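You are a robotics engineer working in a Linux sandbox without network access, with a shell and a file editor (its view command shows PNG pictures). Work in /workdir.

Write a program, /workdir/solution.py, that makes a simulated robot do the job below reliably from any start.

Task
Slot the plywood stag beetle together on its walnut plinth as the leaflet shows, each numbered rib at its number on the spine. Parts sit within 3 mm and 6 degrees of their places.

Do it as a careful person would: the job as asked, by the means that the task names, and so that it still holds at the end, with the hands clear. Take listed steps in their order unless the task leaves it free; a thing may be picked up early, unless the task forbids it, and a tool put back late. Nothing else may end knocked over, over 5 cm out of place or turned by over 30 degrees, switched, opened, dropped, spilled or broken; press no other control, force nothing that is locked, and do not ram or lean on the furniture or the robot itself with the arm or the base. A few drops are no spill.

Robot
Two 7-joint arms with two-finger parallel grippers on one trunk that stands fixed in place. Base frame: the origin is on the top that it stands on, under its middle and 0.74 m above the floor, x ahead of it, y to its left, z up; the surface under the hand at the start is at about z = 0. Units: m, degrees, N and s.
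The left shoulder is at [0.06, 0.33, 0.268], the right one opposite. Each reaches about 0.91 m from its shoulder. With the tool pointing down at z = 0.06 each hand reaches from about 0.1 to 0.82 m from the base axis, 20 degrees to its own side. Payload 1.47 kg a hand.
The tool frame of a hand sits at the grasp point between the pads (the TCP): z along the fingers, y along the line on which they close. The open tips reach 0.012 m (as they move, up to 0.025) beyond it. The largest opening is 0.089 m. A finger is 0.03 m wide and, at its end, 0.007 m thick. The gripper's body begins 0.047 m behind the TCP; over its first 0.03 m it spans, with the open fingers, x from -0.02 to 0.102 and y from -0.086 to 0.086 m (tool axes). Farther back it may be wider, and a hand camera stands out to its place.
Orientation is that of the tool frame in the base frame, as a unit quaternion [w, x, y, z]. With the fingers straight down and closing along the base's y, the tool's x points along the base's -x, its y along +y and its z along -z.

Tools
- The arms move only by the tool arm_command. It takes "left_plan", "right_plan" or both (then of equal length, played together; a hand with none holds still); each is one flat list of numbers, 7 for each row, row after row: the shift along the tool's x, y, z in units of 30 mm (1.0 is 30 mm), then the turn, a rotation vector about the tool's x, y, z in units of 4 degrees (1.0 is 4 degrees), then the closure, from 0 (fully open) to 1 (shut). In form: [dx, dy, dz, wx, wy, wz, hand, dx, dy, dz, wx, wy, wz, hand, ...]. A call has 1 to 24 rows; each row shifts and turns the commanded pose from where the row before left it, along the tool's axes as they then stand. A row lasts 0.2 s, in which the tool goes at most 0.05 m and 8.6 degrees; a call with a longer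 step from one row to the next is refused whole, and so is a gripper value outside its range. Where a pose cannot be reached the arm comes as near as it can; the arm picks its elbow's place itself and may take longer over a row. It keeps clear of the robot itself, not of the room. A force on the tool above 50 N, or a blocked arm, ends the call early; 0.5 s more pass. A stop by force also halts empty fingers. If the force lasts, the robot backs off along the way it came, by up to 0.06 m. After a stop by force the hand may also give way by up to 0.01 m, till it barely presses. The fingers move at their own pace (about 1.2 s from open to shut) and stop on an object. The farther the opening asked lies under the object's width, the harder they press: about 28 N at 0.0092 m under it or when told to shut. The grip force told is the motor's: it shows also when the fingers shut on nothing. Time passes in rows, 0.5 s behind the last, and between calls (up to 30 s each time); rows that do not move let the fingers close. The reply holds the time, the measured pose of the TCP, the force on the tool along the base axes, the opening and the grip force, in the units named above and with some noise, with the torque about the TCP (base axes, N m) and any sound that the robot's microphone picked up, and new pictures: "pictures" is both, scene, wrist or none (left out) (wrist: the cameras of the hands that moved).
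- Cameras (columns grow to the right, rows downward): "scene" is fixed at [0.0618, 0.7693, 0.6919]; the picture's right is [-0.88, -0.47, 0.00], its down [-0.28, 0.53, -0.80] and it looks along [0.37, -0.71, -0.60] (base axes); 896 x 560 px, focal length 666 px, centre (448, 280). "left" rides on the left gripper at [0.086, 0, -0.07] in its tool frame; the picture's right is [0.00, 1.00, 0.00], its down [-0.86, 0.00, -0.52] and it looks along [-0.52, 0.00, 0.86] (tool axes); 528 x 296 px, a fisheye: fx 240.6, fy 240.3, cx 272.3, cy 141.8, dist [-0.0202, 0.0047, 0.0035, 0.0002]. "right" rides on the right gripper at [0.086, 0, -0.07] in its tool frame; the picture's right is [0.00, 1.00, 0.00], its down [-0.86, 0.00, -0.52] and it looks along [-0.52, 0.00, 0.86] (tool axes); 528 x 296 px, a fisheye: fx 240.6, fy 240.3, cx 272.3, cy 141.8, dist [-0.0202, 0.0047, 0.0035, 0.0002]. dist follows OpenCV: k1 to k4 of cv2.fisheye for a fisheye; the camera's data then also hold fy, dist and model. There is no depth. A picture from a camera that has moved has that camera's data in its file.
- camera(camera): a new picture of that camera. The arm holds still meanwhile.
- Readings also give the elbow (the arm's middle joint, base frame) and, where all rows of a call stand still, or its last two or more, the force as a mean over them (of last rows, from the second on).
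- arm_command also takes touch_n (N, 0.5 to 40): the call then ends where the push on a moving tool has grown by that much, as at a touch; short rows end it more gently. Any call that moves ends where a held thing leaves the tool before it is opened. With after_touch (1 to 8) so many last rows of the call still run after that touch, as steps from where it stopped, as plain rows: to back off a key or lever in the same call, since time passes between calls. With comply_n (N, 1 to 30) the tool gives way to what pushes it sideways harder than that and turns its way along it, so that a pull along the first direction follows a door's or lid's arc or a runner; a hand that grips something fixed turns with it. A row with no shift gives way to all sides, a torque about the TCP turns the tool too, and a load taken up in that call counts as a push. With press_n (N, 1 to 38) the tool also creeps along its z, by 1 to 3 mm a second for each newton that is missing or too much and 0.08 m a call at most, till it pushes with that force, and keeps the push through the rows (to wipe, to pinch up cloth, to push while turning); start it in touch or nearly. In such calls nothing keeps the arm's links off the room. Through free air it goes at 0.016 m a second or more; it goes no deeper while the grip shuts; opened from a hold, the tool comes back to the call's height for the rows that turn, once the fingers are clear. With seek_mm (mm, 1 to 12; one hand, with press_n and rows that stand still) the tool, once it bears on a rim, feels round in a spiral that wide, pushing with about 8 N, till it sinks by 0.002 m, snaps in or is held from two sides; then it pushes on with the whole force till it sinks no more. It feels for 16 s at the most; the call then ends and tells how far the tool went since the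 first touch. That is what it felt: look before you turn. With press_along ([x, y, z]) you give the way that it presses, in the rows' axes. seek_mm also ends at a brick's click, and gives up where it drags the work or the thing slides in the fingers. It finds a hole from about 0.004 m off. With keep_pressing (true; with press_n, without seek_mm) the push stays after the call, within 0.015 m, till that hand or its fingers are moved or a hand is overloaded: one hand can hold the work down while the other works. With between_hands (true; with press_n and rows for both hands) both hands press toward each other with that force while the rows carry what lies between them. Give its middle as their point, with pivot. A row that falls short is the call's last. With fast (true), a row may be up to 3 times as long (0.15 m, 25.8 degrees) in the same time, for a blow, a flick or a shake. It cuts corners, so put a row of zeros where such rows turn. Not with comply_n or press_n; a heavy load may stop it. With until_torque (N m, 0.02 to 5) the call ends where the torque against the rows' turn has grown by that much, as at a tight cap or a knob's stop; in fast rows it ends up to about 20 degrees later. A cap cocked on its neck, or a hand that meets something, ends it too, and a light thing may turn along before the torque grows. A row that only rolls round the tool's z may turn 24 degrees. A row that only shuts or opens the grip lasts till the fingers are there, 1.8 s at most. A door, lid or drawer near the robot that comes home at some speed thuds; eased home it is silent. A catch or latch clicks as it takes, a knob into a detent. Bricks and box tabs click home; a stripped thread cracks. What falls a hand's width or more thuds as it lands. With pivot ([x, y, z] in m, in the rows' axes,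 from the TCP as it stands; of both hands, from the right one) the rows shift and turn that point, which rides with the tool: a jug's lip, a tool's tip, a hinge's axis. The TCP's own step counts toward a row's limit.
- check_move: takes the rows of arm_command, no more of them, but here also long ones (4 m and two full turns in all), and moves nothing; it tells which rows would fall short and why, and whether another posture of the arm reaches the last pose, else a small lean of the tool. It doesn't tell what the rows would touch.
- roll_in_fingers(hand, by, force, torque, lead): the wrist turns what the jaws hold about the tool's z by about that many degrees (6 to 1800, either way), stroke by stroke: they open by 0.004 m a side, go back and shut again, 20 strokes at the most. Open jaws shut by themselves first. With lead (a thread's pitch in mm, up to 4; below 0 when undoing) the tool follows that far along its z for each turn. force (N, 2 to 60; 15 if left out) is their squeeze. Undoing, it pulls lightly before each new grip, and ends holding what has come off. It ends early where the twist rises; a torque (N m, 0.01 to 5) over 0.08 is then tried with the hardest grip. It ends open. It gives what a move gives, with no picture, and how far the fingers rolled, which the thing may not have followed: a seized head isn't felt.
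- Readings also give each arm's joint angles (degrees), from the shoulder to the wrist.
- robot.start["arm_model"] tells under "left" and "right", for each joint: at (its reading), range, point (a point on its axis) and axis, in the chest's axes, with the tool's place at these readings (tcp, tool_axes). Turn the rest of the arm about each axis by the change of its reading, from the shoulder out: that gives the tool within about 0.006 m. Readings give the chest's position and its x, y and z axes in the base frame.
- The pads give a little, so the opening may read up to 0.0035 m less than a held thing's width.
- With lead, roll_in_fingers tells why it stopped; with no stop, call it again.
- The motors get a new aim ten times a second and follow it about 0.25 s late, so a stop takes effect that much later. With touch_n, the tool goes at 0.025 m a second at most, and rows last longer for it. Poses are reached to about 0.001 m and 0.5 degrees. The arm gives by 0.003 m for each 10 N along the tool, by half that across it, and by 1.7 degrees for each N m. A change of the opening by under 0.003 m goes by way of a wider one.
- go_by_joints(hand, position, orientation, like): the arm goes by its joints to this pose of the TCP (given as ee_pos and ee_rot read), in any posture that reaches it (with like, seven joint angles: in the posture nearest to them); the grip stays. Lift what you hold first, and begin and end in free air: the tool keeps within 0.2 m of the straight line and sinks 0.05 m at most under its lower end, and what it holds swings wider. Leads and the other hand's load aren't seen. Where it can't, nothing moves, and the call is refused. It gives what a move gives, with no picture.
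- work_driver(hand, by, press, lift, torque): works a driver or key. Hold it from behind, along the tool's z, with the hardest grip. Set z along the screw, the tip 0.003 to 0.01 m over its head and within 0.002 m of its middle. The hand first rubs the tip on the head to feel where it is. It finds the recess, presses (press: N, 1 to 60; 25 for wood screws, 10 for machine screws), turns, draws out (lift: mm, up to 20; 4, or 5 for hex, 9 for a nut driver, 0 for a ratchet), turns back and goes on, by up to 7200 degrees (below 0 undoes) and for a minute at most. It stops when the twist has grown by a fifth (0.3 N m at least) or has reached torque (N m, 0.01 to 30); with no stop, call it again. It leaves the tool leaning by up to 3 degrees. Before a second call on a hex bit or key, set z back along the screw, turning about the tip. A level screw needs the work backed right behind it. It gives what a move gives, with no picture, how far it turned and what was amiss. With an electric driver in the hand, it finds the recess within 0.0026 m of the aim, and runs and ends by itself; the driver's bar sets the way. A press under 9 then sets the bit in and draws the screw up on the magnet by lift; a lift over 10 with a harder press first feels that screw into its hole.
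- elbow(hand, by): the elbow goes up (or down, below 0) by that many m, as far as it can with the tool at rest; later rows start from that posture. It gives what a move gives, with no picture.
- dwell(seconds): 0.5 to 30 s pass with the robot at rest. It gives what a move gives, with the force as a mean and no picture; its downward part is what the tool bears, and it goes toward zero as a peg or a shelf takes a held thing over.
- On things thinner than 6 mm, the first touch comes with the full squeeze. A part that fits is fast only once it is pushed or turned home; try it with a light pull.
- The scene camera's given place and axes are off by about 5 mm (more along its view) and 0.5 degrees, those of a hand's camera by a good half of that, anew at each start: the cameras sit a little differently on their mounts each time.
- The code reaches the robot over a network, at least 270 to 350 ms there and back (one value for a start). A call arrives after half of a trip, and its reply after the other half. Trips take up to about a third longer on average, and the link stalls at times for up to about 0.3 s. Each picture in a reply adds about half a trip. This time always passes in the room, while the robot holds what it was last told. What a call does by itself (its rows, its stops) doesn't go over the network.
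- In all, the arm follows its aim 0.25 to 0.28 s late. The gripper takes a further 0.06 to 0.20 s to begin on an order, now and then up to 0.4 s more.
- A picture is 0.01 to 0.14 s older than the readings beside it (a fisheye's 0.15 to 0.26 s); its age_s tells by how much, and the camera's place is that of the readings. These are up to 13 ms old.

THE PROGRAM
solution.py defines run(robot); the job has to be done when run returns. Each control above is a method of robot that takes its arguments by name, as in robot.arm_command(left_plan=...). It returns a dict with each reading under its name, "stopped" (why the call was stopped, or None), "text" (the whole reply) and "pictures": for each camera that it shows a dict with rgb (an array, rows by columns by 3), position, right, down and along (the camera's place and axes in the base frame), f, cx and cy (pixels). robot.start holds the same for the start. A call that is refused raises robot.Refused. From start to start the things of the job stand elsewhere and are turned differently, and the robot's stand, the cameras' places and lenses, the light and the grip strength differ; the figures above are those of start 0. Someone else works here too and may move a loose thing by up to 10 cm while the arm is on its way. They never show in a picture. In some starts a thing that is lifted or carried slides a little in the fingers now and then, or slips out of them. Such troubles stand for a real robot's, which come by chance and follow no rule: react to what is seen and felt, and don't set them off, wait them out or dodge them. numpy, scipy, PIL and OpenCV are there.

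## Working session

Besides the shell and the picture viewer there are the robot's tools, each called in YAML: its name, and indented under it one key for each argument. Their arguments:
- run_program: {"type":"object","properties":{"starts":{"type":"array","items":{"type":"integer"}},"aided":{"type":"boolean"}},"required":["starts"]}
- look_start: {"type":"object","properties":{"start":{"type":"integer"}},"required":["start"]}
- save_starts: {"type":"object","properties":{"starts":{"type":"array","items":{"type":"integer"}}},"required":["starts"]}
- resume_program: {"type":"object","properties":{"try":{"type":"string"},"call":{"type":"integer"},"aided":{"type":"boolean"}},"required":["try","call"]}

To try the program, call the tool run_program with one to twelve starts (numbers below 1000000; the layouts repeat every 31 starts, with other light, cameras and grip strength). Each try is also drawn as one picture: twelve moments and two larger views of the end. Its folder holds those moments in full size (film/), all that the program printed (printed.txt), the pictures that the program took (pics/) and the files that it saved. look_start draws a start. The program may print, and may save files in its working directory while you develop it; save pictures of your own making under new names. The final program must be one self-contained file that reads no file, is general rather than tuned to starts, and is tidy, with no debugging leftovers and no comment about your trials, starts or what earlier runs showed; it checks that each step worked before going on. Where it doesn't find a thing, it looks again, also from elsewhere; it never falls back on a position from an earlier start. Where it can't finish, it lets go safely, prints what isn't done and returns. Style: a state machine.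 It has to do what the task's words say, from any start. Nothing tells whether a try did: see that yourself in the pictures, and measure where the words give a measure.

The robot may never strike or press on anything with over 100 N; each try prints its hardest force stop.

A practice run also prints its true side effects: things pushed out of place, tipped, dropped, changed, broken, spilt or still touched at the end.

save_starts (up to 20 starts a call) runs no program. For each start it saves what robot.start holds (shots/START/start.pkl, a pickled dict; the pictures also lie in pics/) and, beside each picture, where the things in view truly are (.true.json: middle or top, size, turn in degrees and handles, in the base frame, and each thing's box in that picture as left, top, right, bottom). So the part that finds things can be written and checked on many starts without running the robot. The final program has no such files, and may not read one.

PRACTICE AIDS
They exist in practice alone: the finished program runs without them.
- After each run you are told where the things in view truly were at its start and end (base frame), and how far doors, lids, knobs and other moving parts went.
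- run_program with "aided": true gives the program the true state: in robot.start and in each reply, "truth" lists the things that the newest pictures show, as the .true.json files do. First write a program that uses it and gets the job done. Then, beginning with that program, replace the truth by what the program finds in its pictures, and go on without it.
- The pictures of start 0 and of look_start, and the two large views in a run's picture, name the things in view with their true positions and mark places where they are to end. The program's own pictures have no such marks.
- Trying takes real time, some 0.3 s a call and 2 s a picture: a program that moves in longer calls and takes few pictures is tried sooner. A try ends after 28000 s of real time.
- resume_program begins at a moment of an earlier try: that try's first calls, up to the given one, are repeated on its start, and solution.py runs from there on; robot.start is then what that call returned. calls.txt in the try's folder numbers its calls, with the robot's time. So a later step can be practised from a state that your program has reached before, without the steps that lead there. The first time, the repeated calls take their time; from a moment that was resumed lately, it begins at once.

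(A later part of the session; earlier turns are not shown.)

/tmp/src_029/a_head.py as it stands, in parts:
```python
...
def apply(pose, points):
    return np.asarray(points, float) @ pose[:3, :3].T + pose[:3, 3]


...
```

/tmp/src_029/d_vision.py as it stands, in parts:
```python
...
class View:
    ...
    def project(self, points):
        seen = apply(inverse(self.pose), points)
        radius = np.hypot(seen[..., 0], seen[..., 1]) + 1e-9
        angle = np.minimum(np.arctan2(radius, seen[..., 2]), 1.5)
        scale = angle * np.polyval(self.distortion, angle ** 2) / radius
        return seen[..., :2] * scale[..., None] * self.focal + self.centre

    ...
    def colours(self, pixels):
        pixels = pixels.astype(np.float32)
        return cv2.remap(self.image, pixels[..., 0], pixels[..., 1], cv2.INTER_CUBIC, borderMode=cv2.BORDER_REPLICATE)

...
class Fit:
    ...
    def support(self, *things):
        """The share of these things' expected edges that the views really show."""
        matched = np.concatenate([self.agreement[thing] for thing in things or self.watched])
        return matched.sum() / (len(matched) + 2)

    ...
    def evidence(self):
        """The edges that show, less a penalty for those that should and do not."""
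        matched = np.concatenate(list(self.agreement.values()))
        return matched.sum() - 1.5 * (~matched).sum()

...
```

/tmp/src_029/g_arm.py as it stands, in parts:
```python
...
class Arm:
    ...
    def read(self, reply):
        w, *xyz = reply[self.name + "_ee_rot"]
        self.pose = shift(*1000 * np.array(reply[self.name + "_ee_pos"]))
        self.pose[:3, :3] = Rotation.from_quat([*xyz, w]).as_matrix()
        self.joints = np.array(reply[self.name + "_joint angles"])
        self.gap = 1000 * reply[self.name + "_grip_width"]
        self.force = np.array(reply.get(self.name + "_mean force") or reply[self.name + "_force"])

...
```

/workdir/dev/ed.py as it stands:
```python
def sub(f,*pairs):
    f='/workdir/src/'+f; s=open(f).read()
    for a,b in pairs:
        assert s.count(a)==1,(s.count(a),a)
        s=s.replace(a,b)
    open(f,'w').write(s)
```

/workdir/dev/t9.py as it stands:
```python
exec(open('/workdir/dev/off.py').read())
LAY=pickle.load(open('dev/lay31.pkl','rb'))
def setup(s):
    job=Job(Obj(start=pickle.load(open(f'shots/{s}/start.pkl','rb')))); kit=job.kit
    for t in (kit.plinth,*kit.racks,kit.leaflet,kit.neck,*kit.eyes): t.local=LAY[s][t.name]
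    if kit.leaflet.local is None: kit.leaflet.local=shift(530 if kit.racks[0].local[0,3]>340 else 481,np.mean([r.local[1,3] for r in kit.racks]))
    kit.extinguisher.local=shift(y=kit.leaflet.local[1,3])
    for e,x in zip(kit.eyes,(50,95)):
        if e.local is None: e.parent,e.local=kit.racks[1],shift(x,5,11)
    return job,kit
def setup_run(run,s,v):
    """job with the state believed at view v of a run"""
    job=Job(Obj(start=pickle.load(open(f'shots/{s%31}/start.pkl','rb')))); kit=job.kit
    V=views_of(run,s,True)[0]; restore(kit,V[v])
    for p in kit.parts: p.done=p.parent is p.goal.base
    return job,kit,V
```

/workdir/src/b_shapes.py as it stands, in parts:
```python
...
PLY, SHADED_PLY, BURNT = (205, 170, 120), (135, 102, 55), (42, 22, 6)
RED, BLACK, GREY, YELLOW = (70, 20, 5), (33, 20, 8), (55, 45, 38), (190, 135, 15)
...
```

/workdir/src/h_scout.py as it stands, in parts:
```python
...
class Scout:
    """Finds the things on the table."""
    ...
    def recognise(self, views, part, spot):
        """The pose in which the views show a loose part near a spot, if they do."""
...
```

View /workdir/pics/w.png

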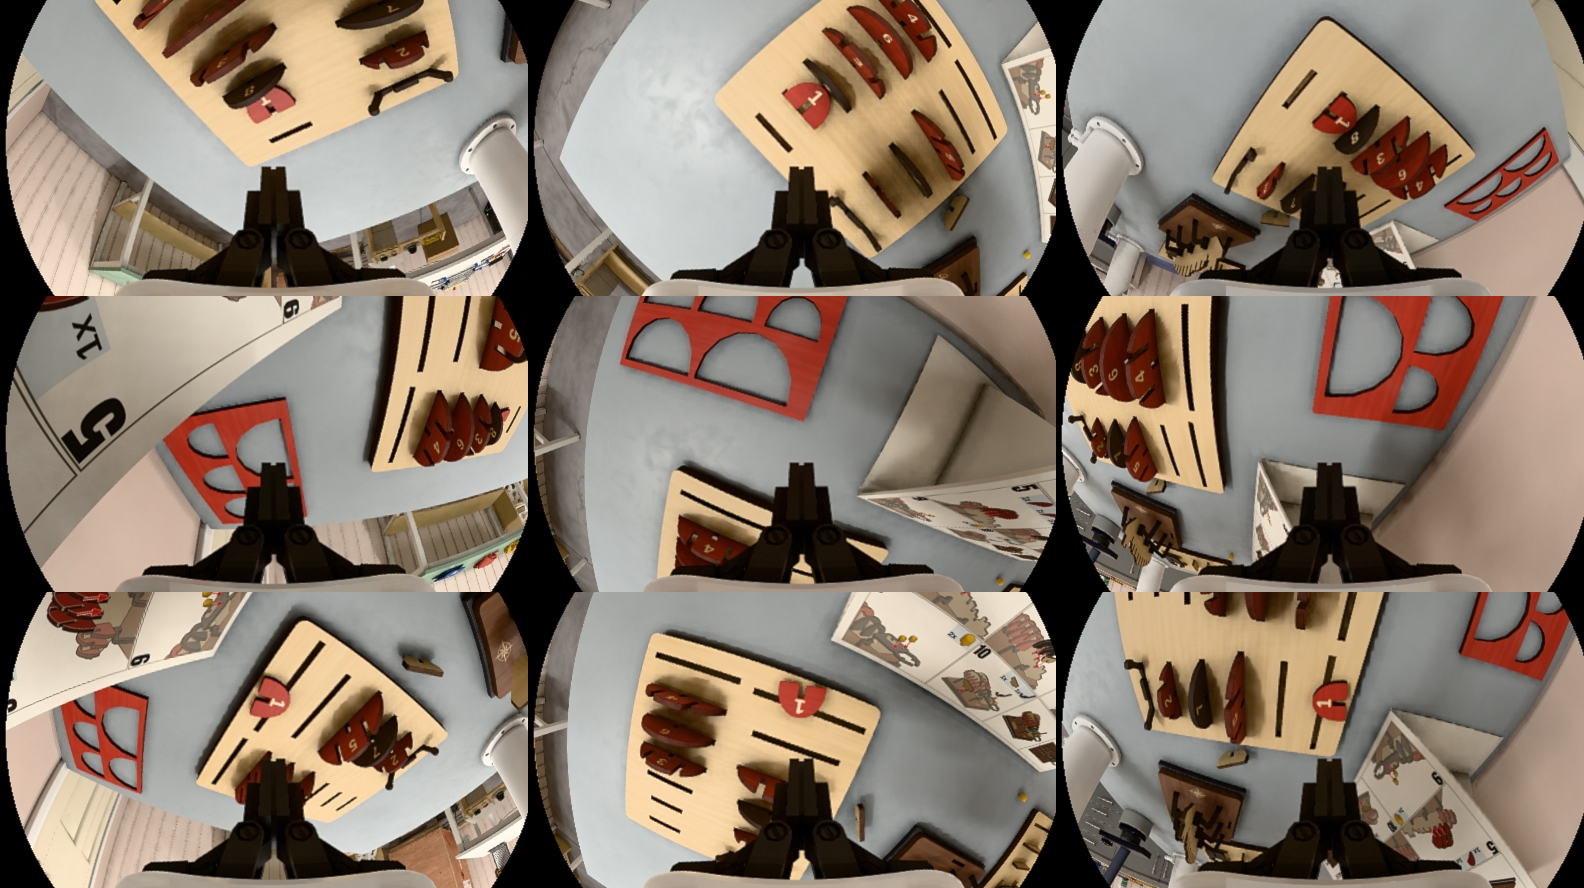

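```bash
cd /workdir && cat src/b_shapes.py; sed -n 1,94p src/d_vision.py
```

```text
# ---------------------------------------------------------------- solids

TABLE, PAPER, WALNUT, UNKNOWN = (135, 142, 145), (190, 182, 168), (85, 52, 30), (235, 235, 235)
PLY, SHADED_PLY, BURNT = (205, 170, 120), (135, 102, 55), (42, 22, 6)
RED, BLACK, GREY, YELLOW = (70, 20, 5), (33, 20, 8), (55, 45, 38), (190, 135, 15)


class Prism:
    """Closed loops (an outline and its holes) in the xy plane of a frame, extruded along its z."""

    def __init__(self, loops, thickness, frame, face, rim, spacing=3.0):
        self.loops = [np.array(loop, float) for loop in loops]
        self.half, self.frame, self.face, self.rim = thickness / 2, frame, face, rim
        self.start = np.vstack(self.loops)
        self.side = np.vstack([np.roll(loop, -1, 0) - loop for loop in self.loops])
        self.low = np.r_[self.start.min(0), -self.half]
        self.high = np.r_[self.start.max(0), self.half]
        self.spacing = spacing

    def edges(self):
        """Points along the edges through the corners and around both faces, with the edges' directions."""
        points = [(*corner, w * self.half) for corner in self.start for w in (-0.4, 0.4)]
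        tangents = [(0, 0, 1)] * len(points)
        for start, side in zip(self.start, self.side):
            length = np.linalg.norm(side)
            count = max(round(length / self.spacing), int(length > 1.5))
            for k in range(count):
                for w in (-self.half, self.half):
                    points.append((*(start + side * (k + 0.5) / count), w))
                    tangents.append((*side / length, 0))
        return apply(self.frame, points), np.array(tangents) @ self.frame[:3, :3].T

    def outline(self, count):
        """Points of the outline, in such an order that the first few lie all around it, with the outward normals."""
        corners = self.loops[0]
        sides = self.side[:len(corners)]
        ends = np.linalg.norm(sides, axis=1).cumsum()
        along = (0.618 * np.arange(count) + 0.01) % 1 * ends[-1]
        k = np.searchsorted(ends, along)
        points = corners[k] + sides[k] + unit(sides[k]) * (along - ends[k])[:, None]
        normals = unit(sides[k])[:, ::-1] * (1, -1) * np.sign(cv2.contourArea(np.float32(corners), True))
        return np.float32(points), np.float32(normals)

    def cast(self, origin, rays):
        """For rays in the prism's frame: which of them hit, how far away, and whether on a face."""
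        with np.errstate(divide="ignore", invalid="ignore"):
            a, b = (self.low - 0.01 - origin) / rays, (self.high + 0.01 - origin) / rays
            enter, leave = np.maximum(np.minimum(a, b).max(1), 0), np.maximum(a, b).min(1)
            index = np.flatnonzero(enter < leave)
            flat, enter, leave = rays[index, :2], enter[index], leave[index]
            offset = self.start - origin[:2]
            cross = flat @ (self.side[:, ::-1] * (1, -1)).T
            along = flat @ (offset[:, ::-1] * (-1, 1)).T / cross
            depth = (offset[:, 0] * self.side[:, 1] - offset[:, 1] * self.side[:, 0]) / cross
        crossing = (along >= 0) & (along < 1) & (depth > enter[:, None])
        on_face = crossing.sum(1) % 2 == 1
        depth = np.where(on_face, enter, np.where(crossing, depth, np.inf).min(1))
        hit = depth < leave
        return index[hit], depth[hit], on_face[hit]


class Ball:
    """A sphere that can stand among a thing's prisms."""

    def __init__(self, radius, frame, colour):
        self.radius, self.frame, self.face, self.rim = radius, frame, colour, colour
        self.low, self.high = np.full(3, -radius), np.full(3, radius)

    def edges(self):
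        return apply(self.frame, [(0, 0, self.radius)]), self.frame[None, :3, 0]

    def cast(self, origin, rays):
        square = (rays @ origin) ** 2 - origin @ origin + self.radius ** 2
        index = np.flatnonzero(square > 0)
        return index, -rays[index] @ origin - np.sqrt(square[index]), index >= 0


class Thing:
    """A rigid body of prisms, placed relative to what carries it (None: the table)."""

    glossy = False   # then only its hue tells where its edges are

    def __init__(self, name, prisms):
        self.name, self.prisms = name, prisms
        self.parent, self.local = None, None
        self.points, self.tangents = (np.vstack(column) for column in zip(*(p.edges() for p in prisms)))
        self.low, self.high = self.points.min(0), self.points.max(0)
        self.middle = (self.low + self.high) / 2
        self.radius = np.linalg.norm(self.high - self.middle) + 1

    @property
    def pose(self):
        return self.local if self.parent is None else self.parent.pose @ self.local

    @property
    def known(self):
        return self.local is not None and (self.parent is None or self.parent.known)

    @property
    def held(self):
        return self.parent is not None and not isinstance(self.parent, Thing)

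    @property
    def root(self):
        """The lowest thing of the stack that this one belongs to."""
        return self.parent.root if isinstance(self.parent, Thing) else self

    @property
    def centre(self):
        return apply(self.pose, self.middle)

    def contour(self, viewer):
        """Points, with directions, where a viewer at this place in the thing's frame may see an edge."""
        return self.points, self.tangents

    def attach(self, parent, pose):
        self.parent = parent
        self.local = pose if parent is None else inverse(parent.pose) @ pose


def rectangle(x, y, length, width, radius=0.0):
    corners = []
    for quarter, (sx, sy) in enumerate(((1, 1), (-1, 1), (-1, -1), (1, -1))):
        for angle in np.radians(90 * quarter + np.linspace(0, 90, 4 if radius else 1)):
            corners.append((x + sx * (length / 2 - radius) + radius * math.cos(angle),
                            y + sy * (width / 2 - radius) + radius * math.sin(angle)))
    return corners


def circle(x, y, radius):
    angles = np.linspace(0, 2 * math.pi, int(4 * radius), endpoint=False)
    return np.c_[x + radius * np.cos(angles), y + radius * np.sin(angles)]


def dome(width, height, base):
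    angles = np.radians(np.linspace(180, 0, 21))
    return np.c_[width / 2 * np.cos(angles), base + (height - base) * np.sin(angles)]


def mirrored(half):
    """A line symmetric about x = 0, from its half at positive x."""
    return [(-x, y) for x, y in half[::-1]] + list(half)


def notched(line, notches):
    """Cuts slots, each (x, floor), into a line that runs toward positive x."""
    line = np.array(line, float)
    for x, floor in notches:
        a, b = x - 3.15, x + 3.15
        rim_a, rim_b = np.interp((a, b), *line.T)
        slot = (a, rim_a), (a, floor), (b, floor), (b, rim_b)
        line = np.vstack([line[line[:, 0] < a], slot, line[line[:, 0] > b]])
    return line


def upright(bottom, top, face, rim):
    """A standing sheet of plywood between two lines: x along it, y through it, z up."""
    return [Prism([np.vstack([bottom, np.array(top)[::-1]])], 6, turn(x=90), face, rim)]


def lying(loops, low, high, face, rim, spacing=3.0):
    return Prism(loops, high - low, shift(z=(low + high) / 2), face, rim, spacing)


def tip_reach(gap):
    """How far the finger tips reach beyond the TCP at an opening."""
    return math.sqrt(55 ** 2 - (gap / 2 - 9) ** 2) - 30


@lru_cache(None)
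def hand_boxes(gap):
    """The hand as boxes (low corner, high corner) in the tool frame, at an opening."""
    inner, tip = gap / 2, tip_reach(gap)
    finger = [((-16, inner, tip - 7), (16, inner + 7, tip)),
              ((-16, inner, tip - 38), (16, inner + 11, tip - 7)),
              ((-19, inner, tip - 53), (19, inner + 22, tip - 38)),
              ((-20, inner / 2, -80), (20, min(inner + 49, 86), tip - 53))]
    other = [((low[0], -high[1], low[2]), (high[0], -low[1], high[2])) for low, high in finger]
    body = [((-23, -45, -77), (24, 45, -47)), ((-38, -52, -160), (38, 52, -77)),
            ((-60, -25, -120), (-38, 25, -85)), ((38, -16, -150), (106, 16, -72))]
    return np.array(finger + other + body, float)


# ---------------------------------------------------------------- cameras and model fitting

CAMERA_MOUNT = shift(86, 0, -70) @ turn(y=-31.1) @ turn(z=90)
LENS_ANGLE = 1.06   # radians from the axis within which the fisheye shows a picture
HUE = 1.6 * (np.eye(3) - 1 / 3)   # takes the grey, and with it the shadows on the table, out of a colour


def post(pose, width, height):
    return pose, Thing("post", [lying([rectangle(0, 0, width, width, width / 2.1)], 0, height, UNKNOWN, UNKNOWN, 30)])


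POSTS = [*(post(shift(*foot), 126, 340) for foot in FEET), post(shift(), 120, 110), post(shift(22) @ turn(y=-12), 60, 700)]


@lru_cache(None)
def hand_shape(gap):
    """The hand, a little enlarged, as something that hides things from a camera."""
    return Thing("hand", [lying([rectangle(*(low + high)[:2] / 2, *(high - low)[:2] + (4, 1))],
                                low[2], high[2] + 2, None, None) for low, high in hand_boxes(gap)[:-1]])


class View:
    """A hand camera's picture, with where both hands were when it was taken."""

    def __init__(self, arm, picture, hands):
        self.arm, self.tool, self.hands = arm, arm.pose, hands
        self.image = picture["rgb"].astype(np.float32)
        self.focal = np.array([picture["f"], picture["fy"]])
        self.centre = np.array([picture["cx"], picture["cy"]])
        self.distortion = np.r_[picture["dist"][::-1], 1]

    @property
    def pose(self):
        return self.tool @ self.arm.camera.local

    def project(self, points):
        seen = apply(inverse(self.pose), points)
        radius = np.hypot(seen[..., 0], seen[..., 1]) + 1e-9
        angle = np.minimum(np.arctan2(radius, seen[..., 2]), 1.5)
        scale = angle * np.polyval(self.distortion, angle ** 2) / radius
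        return seen[..., :2] * scale[..., None] * self.focal + self.centre

    def rays(self, pixels):
        flat = (pixels - self.centre) / self.focal
        bent = np.linalg.norm(flat, axis=-1, keepdims=True) + 1e-9
        angle = bent
        for _ in range(3):
            angle = bent / np.polyval(self.distortion, angle ** 2)
        return np.concatenate([flat / bent * np.sin(angle), np.cos(angle)], -1) @ self.pose[:3, :3].T

    def shows(self, pixels, margin=3, widest=LENS_ANGLE):
        """Which pixels lie in the lens's circle and above the gripper's body."""
        angle = np.linalg.norm((pixels - self.centre) / self.focal, axis=-1)
        last = np.array(self.image.shape[1::-1]) - (1, 24) - margin
        return (angle < widest) & (pixels > margin).all(-1) & (pixels < last).all(-1)

    def off_centre(self, point):
        """How many pixels a point lies from where the camera sees best."""
        return np.linalg.norm(self.project(point) - self.centre + (0, 40))

    def colours(self, pixels):
        pixels = pixels.astype(np.float32)
        return cv2.remap(self.image, pixels[..., 0], pixels[..., 1], cv2.INTER_CUBIC, borderMode=cv2.BORDER_REPLICATE)

    def render(self, pixels, things):
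        """What the pixels should show: distance and colour (NaN on the hands, UNKNOWN off the table)."""
        origin, rays = self.pose[:3, 3], self.rays(pixels.reshape(-1, 2))
        depth = np.full(len(rays), np.inf)
        colour = np.where(rays[:, 2:] < -0.3, TABLE, UNKNOWN).astype(float)
        robot = [(tool, hand_shape(round(gap))) for tool, gap in self.hands] + POSTS
        for pose, thing in [(thing.pose, thing) for thing in things] + robot:
            toward = apply(pose, thing.middle) - origin
            near = np.flatnonzero(toward @ toward - np.maximum(rays @ toward, 0) ** 2 < thing.radius ** 2)
            for prism in thing.prisms if len(near) else ():
                into = inverse(pose @ prism.frame)
                index, distance, on_face = prism.cast(apply(into, origin), rays[near] @ into[:3, :3].T)
                nearer = distance < depth[near[index]]
                index = near[index[nearer]]
                depth[index] = distance[nearer]
                face = PLY if prism.face == SHADED_PLY and abs(into[2, 2]) > 0.7 else prism.face
                colour[index] = np.where(on_face[nearer, None], face, prism.rim) if face else np.nan
        return depth.reshape(pixels.shape[:-1]), colour.reshape(*pixels.shape[:-1], 3)


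class Edges:
    """A thing's visible edge points in one view, each with how well the picture matches across the edge."""

    STEP, SPAN = 0.5, 6   # a profile has 2 * SPAN + 1 samples, STEP pixels apart

    def __init__(self, view, thing, things, reach):
        self.view, self.thing = view, thing
        contour, tangents = thing.contour(apply(inverse(thing.pose), view.pose[:3, 3]))
        points = apply(thing.pose, contour)
        pixels = view.project(points)
```

```bash
cd /workdir && cat src/e_survey.py; cat dev/b8.sh; cat dev/b8.py | head -50
```

```text
# ---------------------------------------------------------------- finding things without a guess

CELL = 4
LEVELS = {TABLE: 0, PLY: 16, WALNUT: 24}   # of the table and the tops of the racks and the plinth
GRID = np.stack(np.meshgrid(np.arange(-200, 690, CELL), np.arange(-800, 840, CELL), indexing="ij"), -1).astype(float)


def tones(view):
    """Per pixel, as logarithms relative to the table: lightness, red over green, green over blue."""
    log = np.log(cv2.GaussianBlur(view.image, (3, 3), 0.7) + 6)
    tone = np.dstack([log[..., 1], log[..., 0] - log[..., 1], log[..., 1] - log[..., 2]])
    pixels = view.project(np.insert(GRID[60:180:3, 95:320:3], 2, 0, -1))
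    column, row = pixels[view.shows(pixels)].astype(int).T
    bright = np.vstack([tone[row, column][tone[row, column, 0] > 4.1], (5, 0, 0)])
    coolest = bright[bright[:, 1:].sum(1).argsort()[:1 + len(bright) // 2]]
    return tone - np.median(coolest, axis=0)


def is_ply(light, red, yellow):
    return (red + yellow > 0.35) & (light > -0.15)


def is_walnut(light, red, yellow):
    return (red + yellow > 0.3) & (light < -0.15) & (light > -1.5) & (red > 0.22) & (red < 0.85)


def is_paper(light, red, yellow):
    return (red + yellow > 0.08) & (red < 0.4) & (light > -0.1)


def is_yellow(light, red, yellow):
    return (yellow > 0.6) & (light > -0.6) & (red < 0.7)


def is_wood(light, red, yellow):
    return (red + yellow > 0.3) & (red < 0.75)


def is_red(light, red, yellow):
    return red > 0.6


def is_black(light, red, yellow):
    return (light < -0.55) & (red < 0.75)


LOOKS_LIKE = {YELLOW: is_yellow, SHADED_PLY: is_wood, RED: is_red, BLACK: is_black, GREY: is_black}


class Chart:
    """Views laid over a plan of the table, as far as they should show one kind of bare surface."""

    def __init__(self, views, things, surface=TABLE):
        self.views, self.surface = views, surface
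        self.sheets = [self.sort_out(view, things) for view in views]

    def sort_out(self, view, things):
        """A view's tones, where it should show the surface, and where something may be lying on that."""
        height, width = view.image.shape[:2]
        pixels, tone = np.stack(np.meshgrid(np.arange(0.5, width, 2), np.arange(0.5, height, 2)), -1), tones(view)
        bare = view.shows(pixels, 3, 1.0) & (view.render(pixels, things)[1] == self.surface).all(-1)
        odd = bare = cv2.erode(cv2.resize(bare.astype(np.uint8), (width, height)), np.ones((5, 5))) > 0
        if self.surface != TABLE and bare.any():
            odd = bare & (np.linalg.norm((tone - np.median(tone[bare], axis=0)) / (1.1, 0.4, 0.8), axis=-1) > 1)
        return np.moveaxis(tone, -1, 0), bare, odd

    def plan(self, kind, height, unseen=0.0):
        """For each cell, the share of the views that show this kind of colour there. Near views count most."""
        points, votes, counts = np.insert(GRID, 2, LEVELS[self.surface] + height, -1), 0.01 * unseen, 0.01
        for view, (tone, bare, odd) in zip(self.views, self.sheets):
            layers = np.dstack([kind(*tone) & odd, bare]).astype(np.float32)
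            layers = cv2.remap(layers, view.project(points).astype(np.float32), None, cv2.INTER_LINEAR)
            weight = (430 / np.linalg.norm(points - view.pose[:3, 3], axis=-1)) ** 4
            votes, counts = votes + weight * layers[..., 0], counts + weight * layers[..., 1]
        return votes / counts

    @staticmethod
    def peaks(score, apart, count):
        for _ in range(count):
            cell = np.unravel_index(score.argmax(), score.shape)
            if score[cell] > 0.02:
                yield cell
            score = np.where(np.linalg.norm(GRID - GRID[cell], axis=-1) < apart, 0, score)

    def rectangles(self, kind, thing, count):
        """The poses at which the top of a slab stands out best."""
        plan, angles, scores = self.plan(kind, thing.high[2], 0.3), range(-90, 90, 5), []
        offsets = CELL * np.stack(np.mgrid[-52:53, -52:53], -1)
        for angle in angles:
            outside = (np.abs(offsets @ about_z(angle)[:2, :2]) - thing.high[:2]).max(-1)
            zones = outside < 0, (outside < 0) & (outside > -20), (outside > 0) & (outside < 20)
            kernel = sum(weight * zone / zone.sum() for weight, zone in zip((0.5, 0.5, -0.7), zones))
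            scores.append(cv2.filter2D(plan, -1, kernel, borderType=cv2.BORDER_CONSTANT))
        best = np.argmax(scores, axis=0)
        return [shift(*GRID[cell]) @ turn(z=angles[best[cell]]) for cell in self.peaks(np.max(scores, 0), 150, count)]

    def leaflet_foot(self):
        """The middle of the line behind which paper begins."""
        plan = self.plan(is_paper, 0) * (GRID[..., 0] > 400) * (np.abs(GRID[..., 1]) < 560)
        kernel = np.outer([-1] * 5 + [0] + [1] * 5, np.ones(434 // CELL))
        return [shift(*GRID[cell]) for cell in self.peaks(cv2.filter2D(plan, -1, kernel), 60, 3)]

    def spots(self, part, likelihood, count):
        """Points of the surface where a lone patch of about the part's size shows, the plainest and likeliest first."""
        plan, radius = self.plan(LOOKS_LIKE[part.prisms[0].face], 11), part.high[0] / CELL
        score = cv2.GaussianBlur(plan, (0, 0), 1 + radius / 3) - 2.5 * cv2.GaussianBlur(plan, (0, 0), 6 + radius)
        return [np.r_[GRID[cell], LEVELS[self.surface]] for cell in self.peaks(score * likelihood, 12 + part.high[0], count)]


class Clues:
    """The sharp edges around a spot that no known thing explains, in a view redrawn at a pixel to the millimetre."""

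    TURNS, NEUTRAL = 8, 0.35   # directions told apart; the strength that speaks neither for nor against an edge

    def __init__(self, view, things, spot, reach):
        self.origin, self.focal, self.reach = view.pose[:3, 3], math.dist(spot, view.pose[:3, 3]), reach
        ahead = unit(spot - self.origin)
        right = unit(np.cross(view.pose[:3, 1], ahead))
        self.axes = np.array([right, np.cross(ahead, right), ahead])
        screen = spot + np.stack(np.mgrid[-reach:reach + 1, -reach:reach + 1], -1) @ self.axes[:2]
        pixels, self.rays = view.project(screen), unit(screen - self.origin)
        depth, expected = view.render(pixels, things)
        depth = np.minimum(depth, self.origin[2] / np.maximum(-self.rays[..., 2], 0.01))
        blind = ~view.shows(pixels) | np.isnan(expected[..., 0]) | (expected == PAPER).all(-1)
        blind[[0, -1]] = blind[:, [0, -1]] = True
        self.depth = np.where(blind, 0, depth * (self.rays @ ahead) + 3)
        steps = cv2.morphologyEx(np.dstack([np.nan_to_num(expected), self.depth]), cv2.MORPH_GRADIENT, np.ones((5, 5)))
        explained = blind | (steps.max(-1) > 20)
        strength, angle = self.sharp_edges(view.colours(pixels))
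        self.fresh = np.where(explained, 0, strength) ** 2
        self.edges = (np.minimum(strength, np.where(explained, self.NEUTRAL, 1))[..., None]
                      * np.cos(angle[..., None] - np.pi * np.arange(self.TURNS) / self.TURNS) ** 8).astype(np.float32)
        self.merit = None

    def sharp_edges(self, image):
        """Per pixel, how much steeper the picture is than at a coarser scale, unlike at a shadow, and which way."""
        fine, coarse = (np.array(np.gradient(cv2.GaussianBlur(np.log(image.clip(0) + 12), (0, 0), blur), axis=(0, 1)))
                        for blur in (0.8, 2.5))
        excess = (fine * (fine - coarse)).sum(0) / (np.linalg.norm(fine, axis=0) + 1e-9)
        return (excess.max(-1) * self.focal / 18).clip(0, 1), np.angle(((fine[0] + 1j * fine[1]) ** 2).sum(-1)) / 2

    def tolerate(self, radius):
        """From now on counts edges that miss by so many pixels."""
        edges = cv2.dilate(self.edges, cv2.getStructuringElement(cv2.MORPH_ELLIPSE, (2 * radius + 1,) * 2))
        self.merit = cv2.GaussianBlur(edges, (0, 0), 0.5 + radius / 2) - self.NEUTRAL

    def rate(self, poses, points, normals, pale):
        """How well the silhouette of a sheet with this outline meets the edges, at each of the poses.

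        A pale sheet need not show where its dark rim is turned away.
        """
        axes, middles = (np.float32(self.axes @ a) for a in (poses[..., :3], poses[..., 3:] - self.origin[:, None]))
        sight = (axes * middles).sum(1)
        averted = sight[:, :2] @ normals.T + (points * normals).sum(1)
        face = -3 * np.sign(sight[:, 2:] * averted)
        x, y, z = (middles[:, k] + axes[:, k, :2] @ points.T + axes[:, k, 2:] * face for k in range(3))
        dx, dy, dz = (axes[:, k, 1:2] * normals[:, 0] - axes[:, k, :1] * normals[:, 1] for k in range(3))
        turns = np.rint(np.arctan2(x * dz - z * dx, z * dy - y * dz) * (self.TURNS / np.pi)).astype(int) % self.TURNS
        i, j = (np.rint(self.focal * w / z + self.reach).clip(0, 2 * self.reach).astype(int) for w in (x, y))
        merit = self.merit[i, j, turns] * (z < self.depth[i, j])
        return (np.where(averted > 0, merit.clip(-0.05) / 2, merit) if pale else merit).mean(1)


class Hunt:
    """Seeks the poses around a spot at which a sheet explains the clues in several views at once."""

    NEAR, FAR = 40, 110
    FLOORS = 0, 0, 6, 16, 16, 16, 16, 24, 32, 40, 48   # heights at which it may rest, each as often as is likely

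    def __init__(self, views, things, part, spot):
        self.part, self.spot, self.random = part, spot, np.random.default_rng(0)
        self.furniture = [thing for thing in things if not isinstance(thing, Part)]
        self.clues = [Clues(view, things, spot, self.FAR + int(part.radius)) for view in views]
        points, self.normals = part.prisms[0].outline(96)
        self.points, self.frame = points - points.mean(0), part.prisms[0].frame @ shift(*points.mean(0))

    def depths(self, axes):
        """How far the sheet reaches below its middle when turned so."""
        return 3 * np.abs(axes[:, 2, 2]) - (axes[:, 2, :2] @ self.points[:40].T).min(1)

    def possible(self, poses, within):
        """Those of the poses that are near the spot and not sunk into the table or the furniture."""
        poses = poses[np.linalg.norm(poses[:, :2, 3] - self.spot[:2], axis=1) < within]
        return poses[(distance_to(self.furniture, poses[..., 3]) > 0.5) & (self.depths(poses) < poses[:, 2, 3] + 3)]

    def seeds(self, number):
        """Random poses, many of them square, each with some point of the outline on some unexplained edge."""
        random, fresh = self.random, np.array([clues.fresh for clues in self.clues], float) + 1e-9
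        view, *pixel = np.unravel_index(random.choice(fresh.size, number, p=fresh.ravel() / fresh.sum()), fresh.shape)
        rays = np.array([clues.rays for clues in self.clues])[(view, *pixel)]
        origins = np.array([clues.origin for clues in self.clues])[view]
        angles = random.uniform(0, 360, (number, 3))
        angles -= angles % (1, 90, 180) * (random.random((number, 3)) < (0, 0.3, 0.5))
        axes = about_z(angles[:, 0]) @ spin(angles[:, 1], 1, 2) @ about_z(angles[:, 2])
        anchors = np.einsum("nij,nj->ni", axes, np.c_[random.choice(self.points, number), random.choice((-3, 3), number)])
        heights = random.choice(self.FLOORS, number) + self.depths(axes) + anchors[:, 2]
        return np.dstack([axes, origins + rays * ((heights - origins[:, 2]) / rays[:, 2])[:, None] - anchors])

    def rate(self, poses, count):
        """The merits of poses by so many points of the outline. One view alone counts for little."""
        batches, pale = np.array_split(poses, 1 + len(poses) // 4000), self.part.prisms[0].face == SHADED_PLY
        merits = np.array([np.concatenate([clues.rate(batch, self.points[:count], self.normals[:count], pale)
                                           for batch in batches]) for clues in self.clues])
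        return merits.sum(0) - 0.7 * merits.max(0)

    def improve(self, poses, count, size):
        """For each pose the best of some that lie a random step away."""
        steps = np.insert(self.random.normal(0, size, (len(poses), 9, 6)), 0, 0, axis=1).reshape(-1, 6)
        levers = np.r_[self.points.std(0)[::-1], np.linalg.norm(self.points.std(0))]
        tried = poses.repeat(10, axis=0)
        tried[..., :3] = tried[..., :3] @ Rotation.from_rotvec(steps[:, 3:] / levers).as_matrix()
        tried[..., 3] += steps[:, :3]
        return tried[10 * np.arange(len(poses)) + self.rate(tried, count).reshape(-1, 10).argmax(1)]

    def poses(self):
        seeds = self.seeds(800000)
        return self.best(seeds, self.NEAR) + self.best(seeds, self.FAR)

    def best(self, poses, within):
        """A few unlike poses of the part within a distance of the spot, grown from these seeds."""
        found = []
        for radius, count, keep, rounds in ((3, 6, 60000, 0), (3, 16, 8000, 0), (3, 48, 1200, 5), (2, 64, 400, 5),
                                            (1, 96, 150, 5), (0, 96, 100, 5), (0, 96, 100, 0)):
            for clues in self.clues:
                clues.tolerate(radius)
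            poses = self.possible(poses, within)
            poses = poses[np.argsort(-self.rate(poses, count))[:keep]]
            for _ in range(rounds):
                poses = self.improve(poses, count, 0.6 * (radius + 1))
        for pose in poses:
            pose = np.vstack([pose, (0, 0, 0, 1)]) @ inverse(self.frame)
            if len(found) < 8 and all(self.part.distance(pose, other) > 4 + len(found) for other in found):
                found.append(pose)
        return found


def levelled(part):
    """The nearest pose in which a part would stand or lie squarely on the table, a rack or the plinth."""
    axis, middle = np.abs(part.pose[2, :3]).argmax(), shift(*part.centre)
    up = part.pose[:3, axis] * np.sign(part.pose[2, axis])
    pose = middle @ turn(*np.degrees(np.cross(up, (0, 0, 1)))) @ inverse(middle) @ part.pose
    return shift(z=min(np.subtract([*LEVELS.values()], apply(pose, part.points)[:, 2].min()), key=abs)) @ pose
export OMP_NUM_THREADS=1 OPENBLAS_NUM_THREADS=1; cd /workdir
(python dev/b8.py /tmp/a.pkl 63 65 66 > /tmp/a.txt 2>&1 & python dev/b8.py /tmp/b.pkl 67 70 74 > /tmp/b.txt 2>&1; wait); cat /tmp/a.txt /tmp/b.txt
python - <<'F'
exec(open('/workdir/dev/off.py').read())
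R={**pickle.load(open('/tmp/a.pkl','rb')),**pickle.load(open('/tmp/b.pkl','rb'))}; pickle.dump({k:v[0] for k,v in R.items()},open('dev/drops.pkl','wb'))
sheet([v[1] for v in R.values()],7,'v',['%d %s'%k for k in R])
F
exec(open('/workdir/dev/b7.py').read())
import os
res={}; LOG=[]
_s=Scout.settle
def st(self,*a):
    f=_s(self,*a); LOG.append((f.evidence(),f.support(),a[1].pose)); return f
Scout.settle=st
for s in map(int,sys.argv[2:]):
    C=cases(s); found={}
    for c in C:
        job,kit,V=setup_run('023',s,c['first']); sc=job.scout; N={p.name:p for p in kit.parts}; p=N[c['name']]
        for n,T in found.items(): N[n].attach(None,T)
        t0=time.time(); views=V[c['first']+10:c['end']]; w=where(c,kit) if (s,p.name)!=(63,'title plate') else np.array([330,-155,0]); last=apply(c['last'],p.middle)
        if p.name=='spine': found['spine']=p.stands[0].pose; continue
        LOG.clear(); T=sc.recognise(views,p,np.r_[w[:2]+(5,-5),16]); ok=T is not None
        if ok: found[p.name]=T
        else: T=LOG[0][2]
        ctr=apply(T,p.middle); e=np.linalg.norm(ctr-w)
        print(s,'%-15s'%p.name,'from last %3.0f'%math.dist(ctr[:2],last[:2]),' | '.join('%4.0f %.2f'%l[:2] for l in LOG),'err %.1f tilt %.0f/%d'%(e,tilt(T),c['truth']['tilt']) if c['truth'] else 'z %.0f tilt %.0f'%(ctr[2],tilt(T)),'%.0fs'%(time.time()-t0),'' if ok else 'NONE',flush=True)
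        p.attach(None,T); res[s,p.name]=(T,overlay(V[c['end']-1],[p],kit.things(),2,(225,195)))
pickle.dump(res,open(sys.argv[1],'wb'))
```

```bash
cd /workdir && cat > dev/b13.py <<'E'
exec(open('/workdir/dev/t9.py').read())
import os
LOG=[]
_s=Scout.settle
def st(self,*a):
    f=_s(self,*a); LOG.append((f.evidence(),f.support(),a[1].pose)); return f
Scout.settle=st
for v,spot in ((63,(305,585,16)),(75,(305,585,16)),(96,(470,490,16)),(99,(470,490,16)),(111,(470,490,16)),(114,(470,490,16)),(66,(584,606,0)),(72,(595,765,0)),(102,(580,630,0))):
    job,kit,V=setup_run('029',143,v); sc=job.scout; p=kit.parts[4]; p.local=None
    LOG.clear(); T=sc.recognise(V[v-2:v+1],p,np.array(spot,float))
    print(v,' | '.join('%4.0f %.2f %s'%(*l[:2],apply(l[2],p.middle).round()) for l in LOG),flush=True)
    if v in (63,99):
        T=LOG[-1][2]
        for w in V[v-2:v+1]:
            up=np.sign(T[2,1])
            print('   face',w.colours(w.project(apply(T,[[(12,3*up,8),(-12,3*up,8)]])))[0].round(),'rim',w.colours(w.project(apply(T,[[(12,0,0),(-12,0,0),(0,0,32),(22,0,2),(-22,0,2)]])))[0].round().tolist())
E
cat dev/off.py | head -20; OMP_NUM_THREADS=1 python dev/b13.py
```

```text
"""offline helpers: loads src/*.py into one namespace"""
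import glob,sys,pickle,time
sys.path.insert(0,'/workdir/dev'); sys.path.insert(0,'/workdir')
for f in sorted(glob.glob('/workdir/src/*.py')): exec(compile(open(f).read(),f,'exec'))
from PIL import Image
np.set_printoptions(suppress=True,precision=2,linewidth=200)
def sheet(ims,cols,name,labels=None):
    h=max(i.shape[0] for i in ims);w=max(i.shape[1] for i in ims)
    rows=-(-len(ims)//cols);o=np.zeros((h*rows,w*cols,3),np.uint8)
    for k,i in enumerate(ims):
        i=np.ascontiguousarray(np.clip(i,0,255).astype(np.uint8))
        if i.ndim==2: i=np.dstack([i]*3)
        if labels: cv2.putText(i,str(labels[k]),(4,14),0,0.5,(0,255,255),1)
        o[k//cols*h:k//cols*h+i.shape[0],k%cols*w:k%cols*w+i.shape[1]]=i
    Image.fromarray(o).save('/workdir/pics/'+name+'.png')
class Obj:
    known=True; middle=np.zeros(3)
    def __init__(s,**k): s.__dict__.update(k)
def read_pose(r,h):
    q=r[h+'_ee_rot'];T=np.eye(4);T[:3,:3]=Rotation.from_quat([*q[1:],q[0]]).as_matrix();T[:3,3]=np.array(r[h+'_ee_pos'])*1000;return T
63   40 0.74 [308. 598.  19.] |   40 0.74 [308. 598.  19.]
   face [[205.  99.  88.]
 [196.  98.  87.]] rim [[199.0, 97.0, 84.0], [189.0, 93.0, 81.0], [33.0, 15.0, -0.0], [189.0, 100.0, 81.0], [90.0, 37.0, 20.0]]
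   face [[200.  76.  62.]
 [184.  65.  51.]] rim [[193.0, 115.0, 86.0], [163.0, 85.0, 57.0], [91.0, 25.0, 15.0], [87.0, 26.0, 6.0], [161.0, 69.0, 43.0]]
   face [[150.  37.  18.]
 [146.  36.  17.]] rim [[64.0, 24.0, 5.0], [56.0, 15.0, -3.0], [89.0, 19.0, 8.0], [44.0, 10.0, -1.0], [140.0, 64.0, 36.0]]
75   58 0.80 [308. 597.  19.] |   65 0.81 [308. 597.  19.]
96   64 0.77 [466. 485.  20.] |   64 0.77 [467. 485.  19.]
99   32 0.68 [466. 485.  18.] |   18 0.64 [466. 485.  19.]
   face [[195.  83.  71.]
 [195.  80.  69.]] rim [[90.0, 28.0, 10.0], [100.0, 38.0, 18.0], [184.0, 101.0, 76.0], [49.0, 20.0, 7.0], [170.0, 69.0, 53.0]]
   face [[181.  60.  43.]
 [187.  65.  50.]] rim [[132.0, 56.0, 30.0], [135.0, 56.0, 32.0], [191.0, 115.0, 84.0], [147.0, 70.0, 42.0], [186.0, 111.0, 79.0]]
   face [[164.  44.  26.]
 [164.  46.  27.]] rim [[139.0, 48.0, 25.0], [139.0, 47.0, 23.0], [180.0, 127.0, 91.0], [148.0, 45.0, 22.0], [36.0, 3.0, -8.0]]
111   12 0.62 [466. 485.  19.] |   30 0.68 [467. 485.  19.]
114   47 0.73 [466. 485.  19.] |   45 0.71 [466. 485.  19.]
66   32 0.72 [581. 637.  15.] |  -16 0.52 [579. 638.  16.]
72   -7 0.56 [582. 657.  19.] |  -86 0.28 [582. 659.  16.]
102   34 0.72 [581. 628.  13.] |  -29 0.48 [580. 629.  16.]
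```

```bash
cd /workdir && cat dev/ed.py; cp -r src /tmp/src_pre_lit; python - <<'E'
exec(open('dev/ed.py').read())
sub('b_shapes.py',("(55, 45, 38), (190, 135, 15)\n","(55, 45, 38), (190, 135, 15)\nFACING_UP = {SHADED_PLY: PLY, RED: (175, 58, 42)}   # how a face brightens when it is turned to the light\n"))
sub('d_vision.py',("face = PLY if prism.face == SHADED_PLY and abs(into[2, 2]) > 0.7 else prism.face","face = FACING_UP.get(prism.face, prism.face) if abs(into[2, 2]) > 0.7 else prism.face"))
E
OMP_NUM_THREADS=1 python dev/b13.py | grep -v "face\|rim"
```

```text
def sub(f,*pairs):
    f='/workdir/src/'+f; s=open(f).read()
    for a,b in pairs:
        assert s.count(a)==1,(s.count(a),a)
        s=s.replace(a,b)
    open(f,'w').write(s)
63  154 0.97 [308. 598.  19.] |  140 0.97 [308. 597.  19.]
75  152 0.96 [308. 597.  19.] |  151 0.96 [309. 597.  19.]
96  179 0.96 [466. 485.  20.] |  178 0.96 [467. 485.  19.]
99  185 0.95 [466. 485.  19.] |  179 0.95 [466. 485.  19.]
111  186 0.94 [467. 485.  18.] |  186 0.95 [467. 485.  19.]
114  183 0.95 [466. 485.  19.] |  186 0.95 [466. 485.  19.]
66   32 0.72 [581. 637.  15.] |  -16 0.52 [579. 638.  16.]
72   -7 0.56 [582. 657.  19.] |  -86 0.28 [582. 659.  16.]
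102   34 0.72 [581. 628.  13.] |  -29 0.48 [580. 629.  16.]
```

```bash
cd /workdir && sleep 420; cat /tmp/sims_out.txt | cut -c1-200
```

```text
0; stand right eye right rack of the spine [50. 5.];OK; sim 993 s, 121 swings, cpu 62;
1;OK; sim 943 s, 109 swings, cpu 25;
2; hard title plate left 8 [ 12. -16. 14. 167. -160. -20. 144.];OK; sim 966 s, 116 swings, cpu 29;
3;OK; sim 979 s, 119 swings, cpu 38;
4;OK; sim 952 s, 112 swings, cpu 22;
5;OK; sim 965 s, 127 swings, cpu 23;
6;OK; sim 994 s, 124 swings, cpu 17;
7; stand title plate left rack of the ribs [-63. 102.]; hard title plate left 12 [ 13. -9. 26. 163. -171. -26. 30.];OK; sim 979 s, 126 swings, cpu 38;
8;OK; sim 966 s, 121 swings, cpu 23;
9;OK; sim 932 s, 114 swings, cpu 12;
10;OK; sim 1014 s, 129 swings, cpu 20;
11;OK; sim 1073 s, 136 swings, cpu 17;
12;OK; sim 1005 s, 125 swings, cpu 13;
13;OK; sim 933 s, 112 swings, cpu 16;
14;OK; sim 958 s, 121 swings, cpu 12;
15; stand title plate left rack of the ribs [ -63. -102.];OK; sim 992 s, 120 swings, cpu 17;
16;OK; sim 953 s, 115 swings, cpu 45;
17;Trouble: the right arm finds no clear way; stand title plate right rack of the spine [62. 55.];OK; sim 1018 s, 130 swings, cpu 86;
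18;OK; sim 1020 s, 128 swings, cpu 27;
19;OK; sim 921 s, 111 swings, cpu 21;
20; stand neck left rack of the ribs [ -63. -102.];OK; sim 988 s, 120 swings, cpu 36;
21;OK; sim 931 s, 116 swings, cpu 14;
22;OK; sim 999 s, 123 swings, cpu 14;
23;OK; sim 955 s, 115 swings, cpu 16;
24;OK; sim 989 s, 138 swings, cpu 24;
25;OK; sim 1034 s, 126 swings, cpu 40;
26;OK; sim 958 s, 120 swings, cpu 15;
27;OK; sim 929 s, 112 swings, cpu 21;
28;OK; sim 944 s, 114 swings, cpu 11;
29;OK; sim 1063 s, 126 swings, cpu 17;
30;OK; sim 967 s, 119 swings, cpu 14;
```

```bash
cd /workdir && time sh dev/b8.sh > /tmp/b8_red.txt; cat /tmp/b8_red.txt
```

```text
63 title plate     from last  99  158 0.92 | -126 0.35 z 33 tilt 91 6s 
63 left wing rail  from last   0  180 0.79 |  170 0.77 err 0.3 tilt 0/0 7s 
63 rib 7           from last   3  118 0.98 |   16 0.64 err 1.3 tilt 3/0 6s 
63 neck            from last  63  216 0.98 |  222 0.97 err 0.5 tilt 180/180 4s 
63 narrow leg arch from last   0  328 0.97 |  320 0.97 err 0.5 tilt 0/0 5s 
63 rib 1           from last   4   69 0.93 |  -48 0.42 err 0.7 tilt 17/16 5s 
63 head            from last   3  620 0.92 |  134 0.67 z 29 tilt 0 7s 
65 rib 3           from last  24  280 0.92 | -302 0.29 err 0.5 tilt 48/48 8s 
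65 right wing rail from last  23  290 0.93 | -146 0.43 z 17 tilt 87 6s 
65 rib 8           from last   7  122 0.94 |  -46 0.49 err 1.2 tilt 15/11 7s 
65 neck            from last  69   78 0.76 | -168 0.22 err 0.9 tilt 26/24 5s 
65 wide leg arch   from last   1  270 0.95 |  -94 0.48 err 0.3 tilt 0/0 9s 
65 head            from last   1  624 0.88 | -117 0.55 z 29 tilt 0 8s 
66 rib 6           from last  18  108 0.82 |   86 0.75 err 1.0 tilt 0/0 6s 
66 left wing rail  from last   1   88 0.70 |   78 0.68 err 0.2 tilt 0/0 8s 
66 feeler          from last   5  134 0.89 |  -18 0.52 err 0.3 tilt 3/3 6s 
66 neck            from last  78   90 0.76 | -111 0.40 err 1.1 tilt 170/169 5s 
66 head            from last   0  640 0.88 |   22 0.61 z 29 tilt 0 8s 
66 narrow leg arch from last   1  240 0.92 |  -80 0.47 err 0.9 tilt 0/0 7s 
67 rib 6           from last   7   60 0.76 | -124 0.34 err 0.6 tilt 7/7 8s 
67 medium leg arch from last   9  290 0.93 | -120 0.47 err 0.4 tilt 6/6 6s 
67 title plate     from last  14  181 0.97 |  186 0.96 z 19 tilt 90 5s 
67 head            from last   2  760 0.93 |   75 0.63 z 29 tilt 0 6s 
67 neck            from last  64  230 0.98 |  218 0.96 err 0.7 tilt 180/180 4s 
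67 left wing rail  from last  22  204 0.92 |  224 0.91 err 0.4 tilt 90/90 6s 
67 feeler          from last  28  190 0.88 |  182 0.87 err 0.3 tilt 90/90 5s 
70 right wing rail from last   2  207 0.96 |  -50 0.50 z 26 tilt 3 7s 
70 wide leg arch   from last   7  384 0.98 | -251 0.34 err 0.7 tilt 9/9 5s 
70 head            from last  13  789 0.95 |   92 0.64 z 29 tilt 0 7s 
70 rib 7           from last  61  212 0.98 |  208 0.97 err 0.4 tilt 90/90 5s 
70 rib 2           from last   5  112 0.81 |  104 0.79 err 0.6 tilt 0/0 5s 
70 neck            from last  74  233 0.98 |  226 0.97 err 0.2 tilt 90/90 5s 
70 title plate     from last 109  228 0.97 |  230 0.97 z 16 tilt 180 7s 
74 right wing rail from last   2  201 0.97 |  -92 0.42 z 26 tilt 4 7s 
74 rib 6           from last  15  100 0.81 | -218 0.17 err 1.0 tilt 43/43 7s 
74 rib 8           from last  34  134 0.94 |  -59 0.43 err 0.3 tilt 106/106 7s 
74 medium leg arch from last   6  350 0.94 |  346 0.93 err 0.6 tilt 90/90 5s 
74 head            from last   1  573 0.87 | -376 0.41 z 18 tilt 17 8s 
74 title plate     from last   8  156 0.80 |  154 0.80 z 32 tilt 0 7s 
74 neck            from last  18  227 0.97 |  220 0.95 err 0.5 tilt 90/90 5s 
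real	2m10.610s
user	4m4.101s
sys	0m8.067s
```

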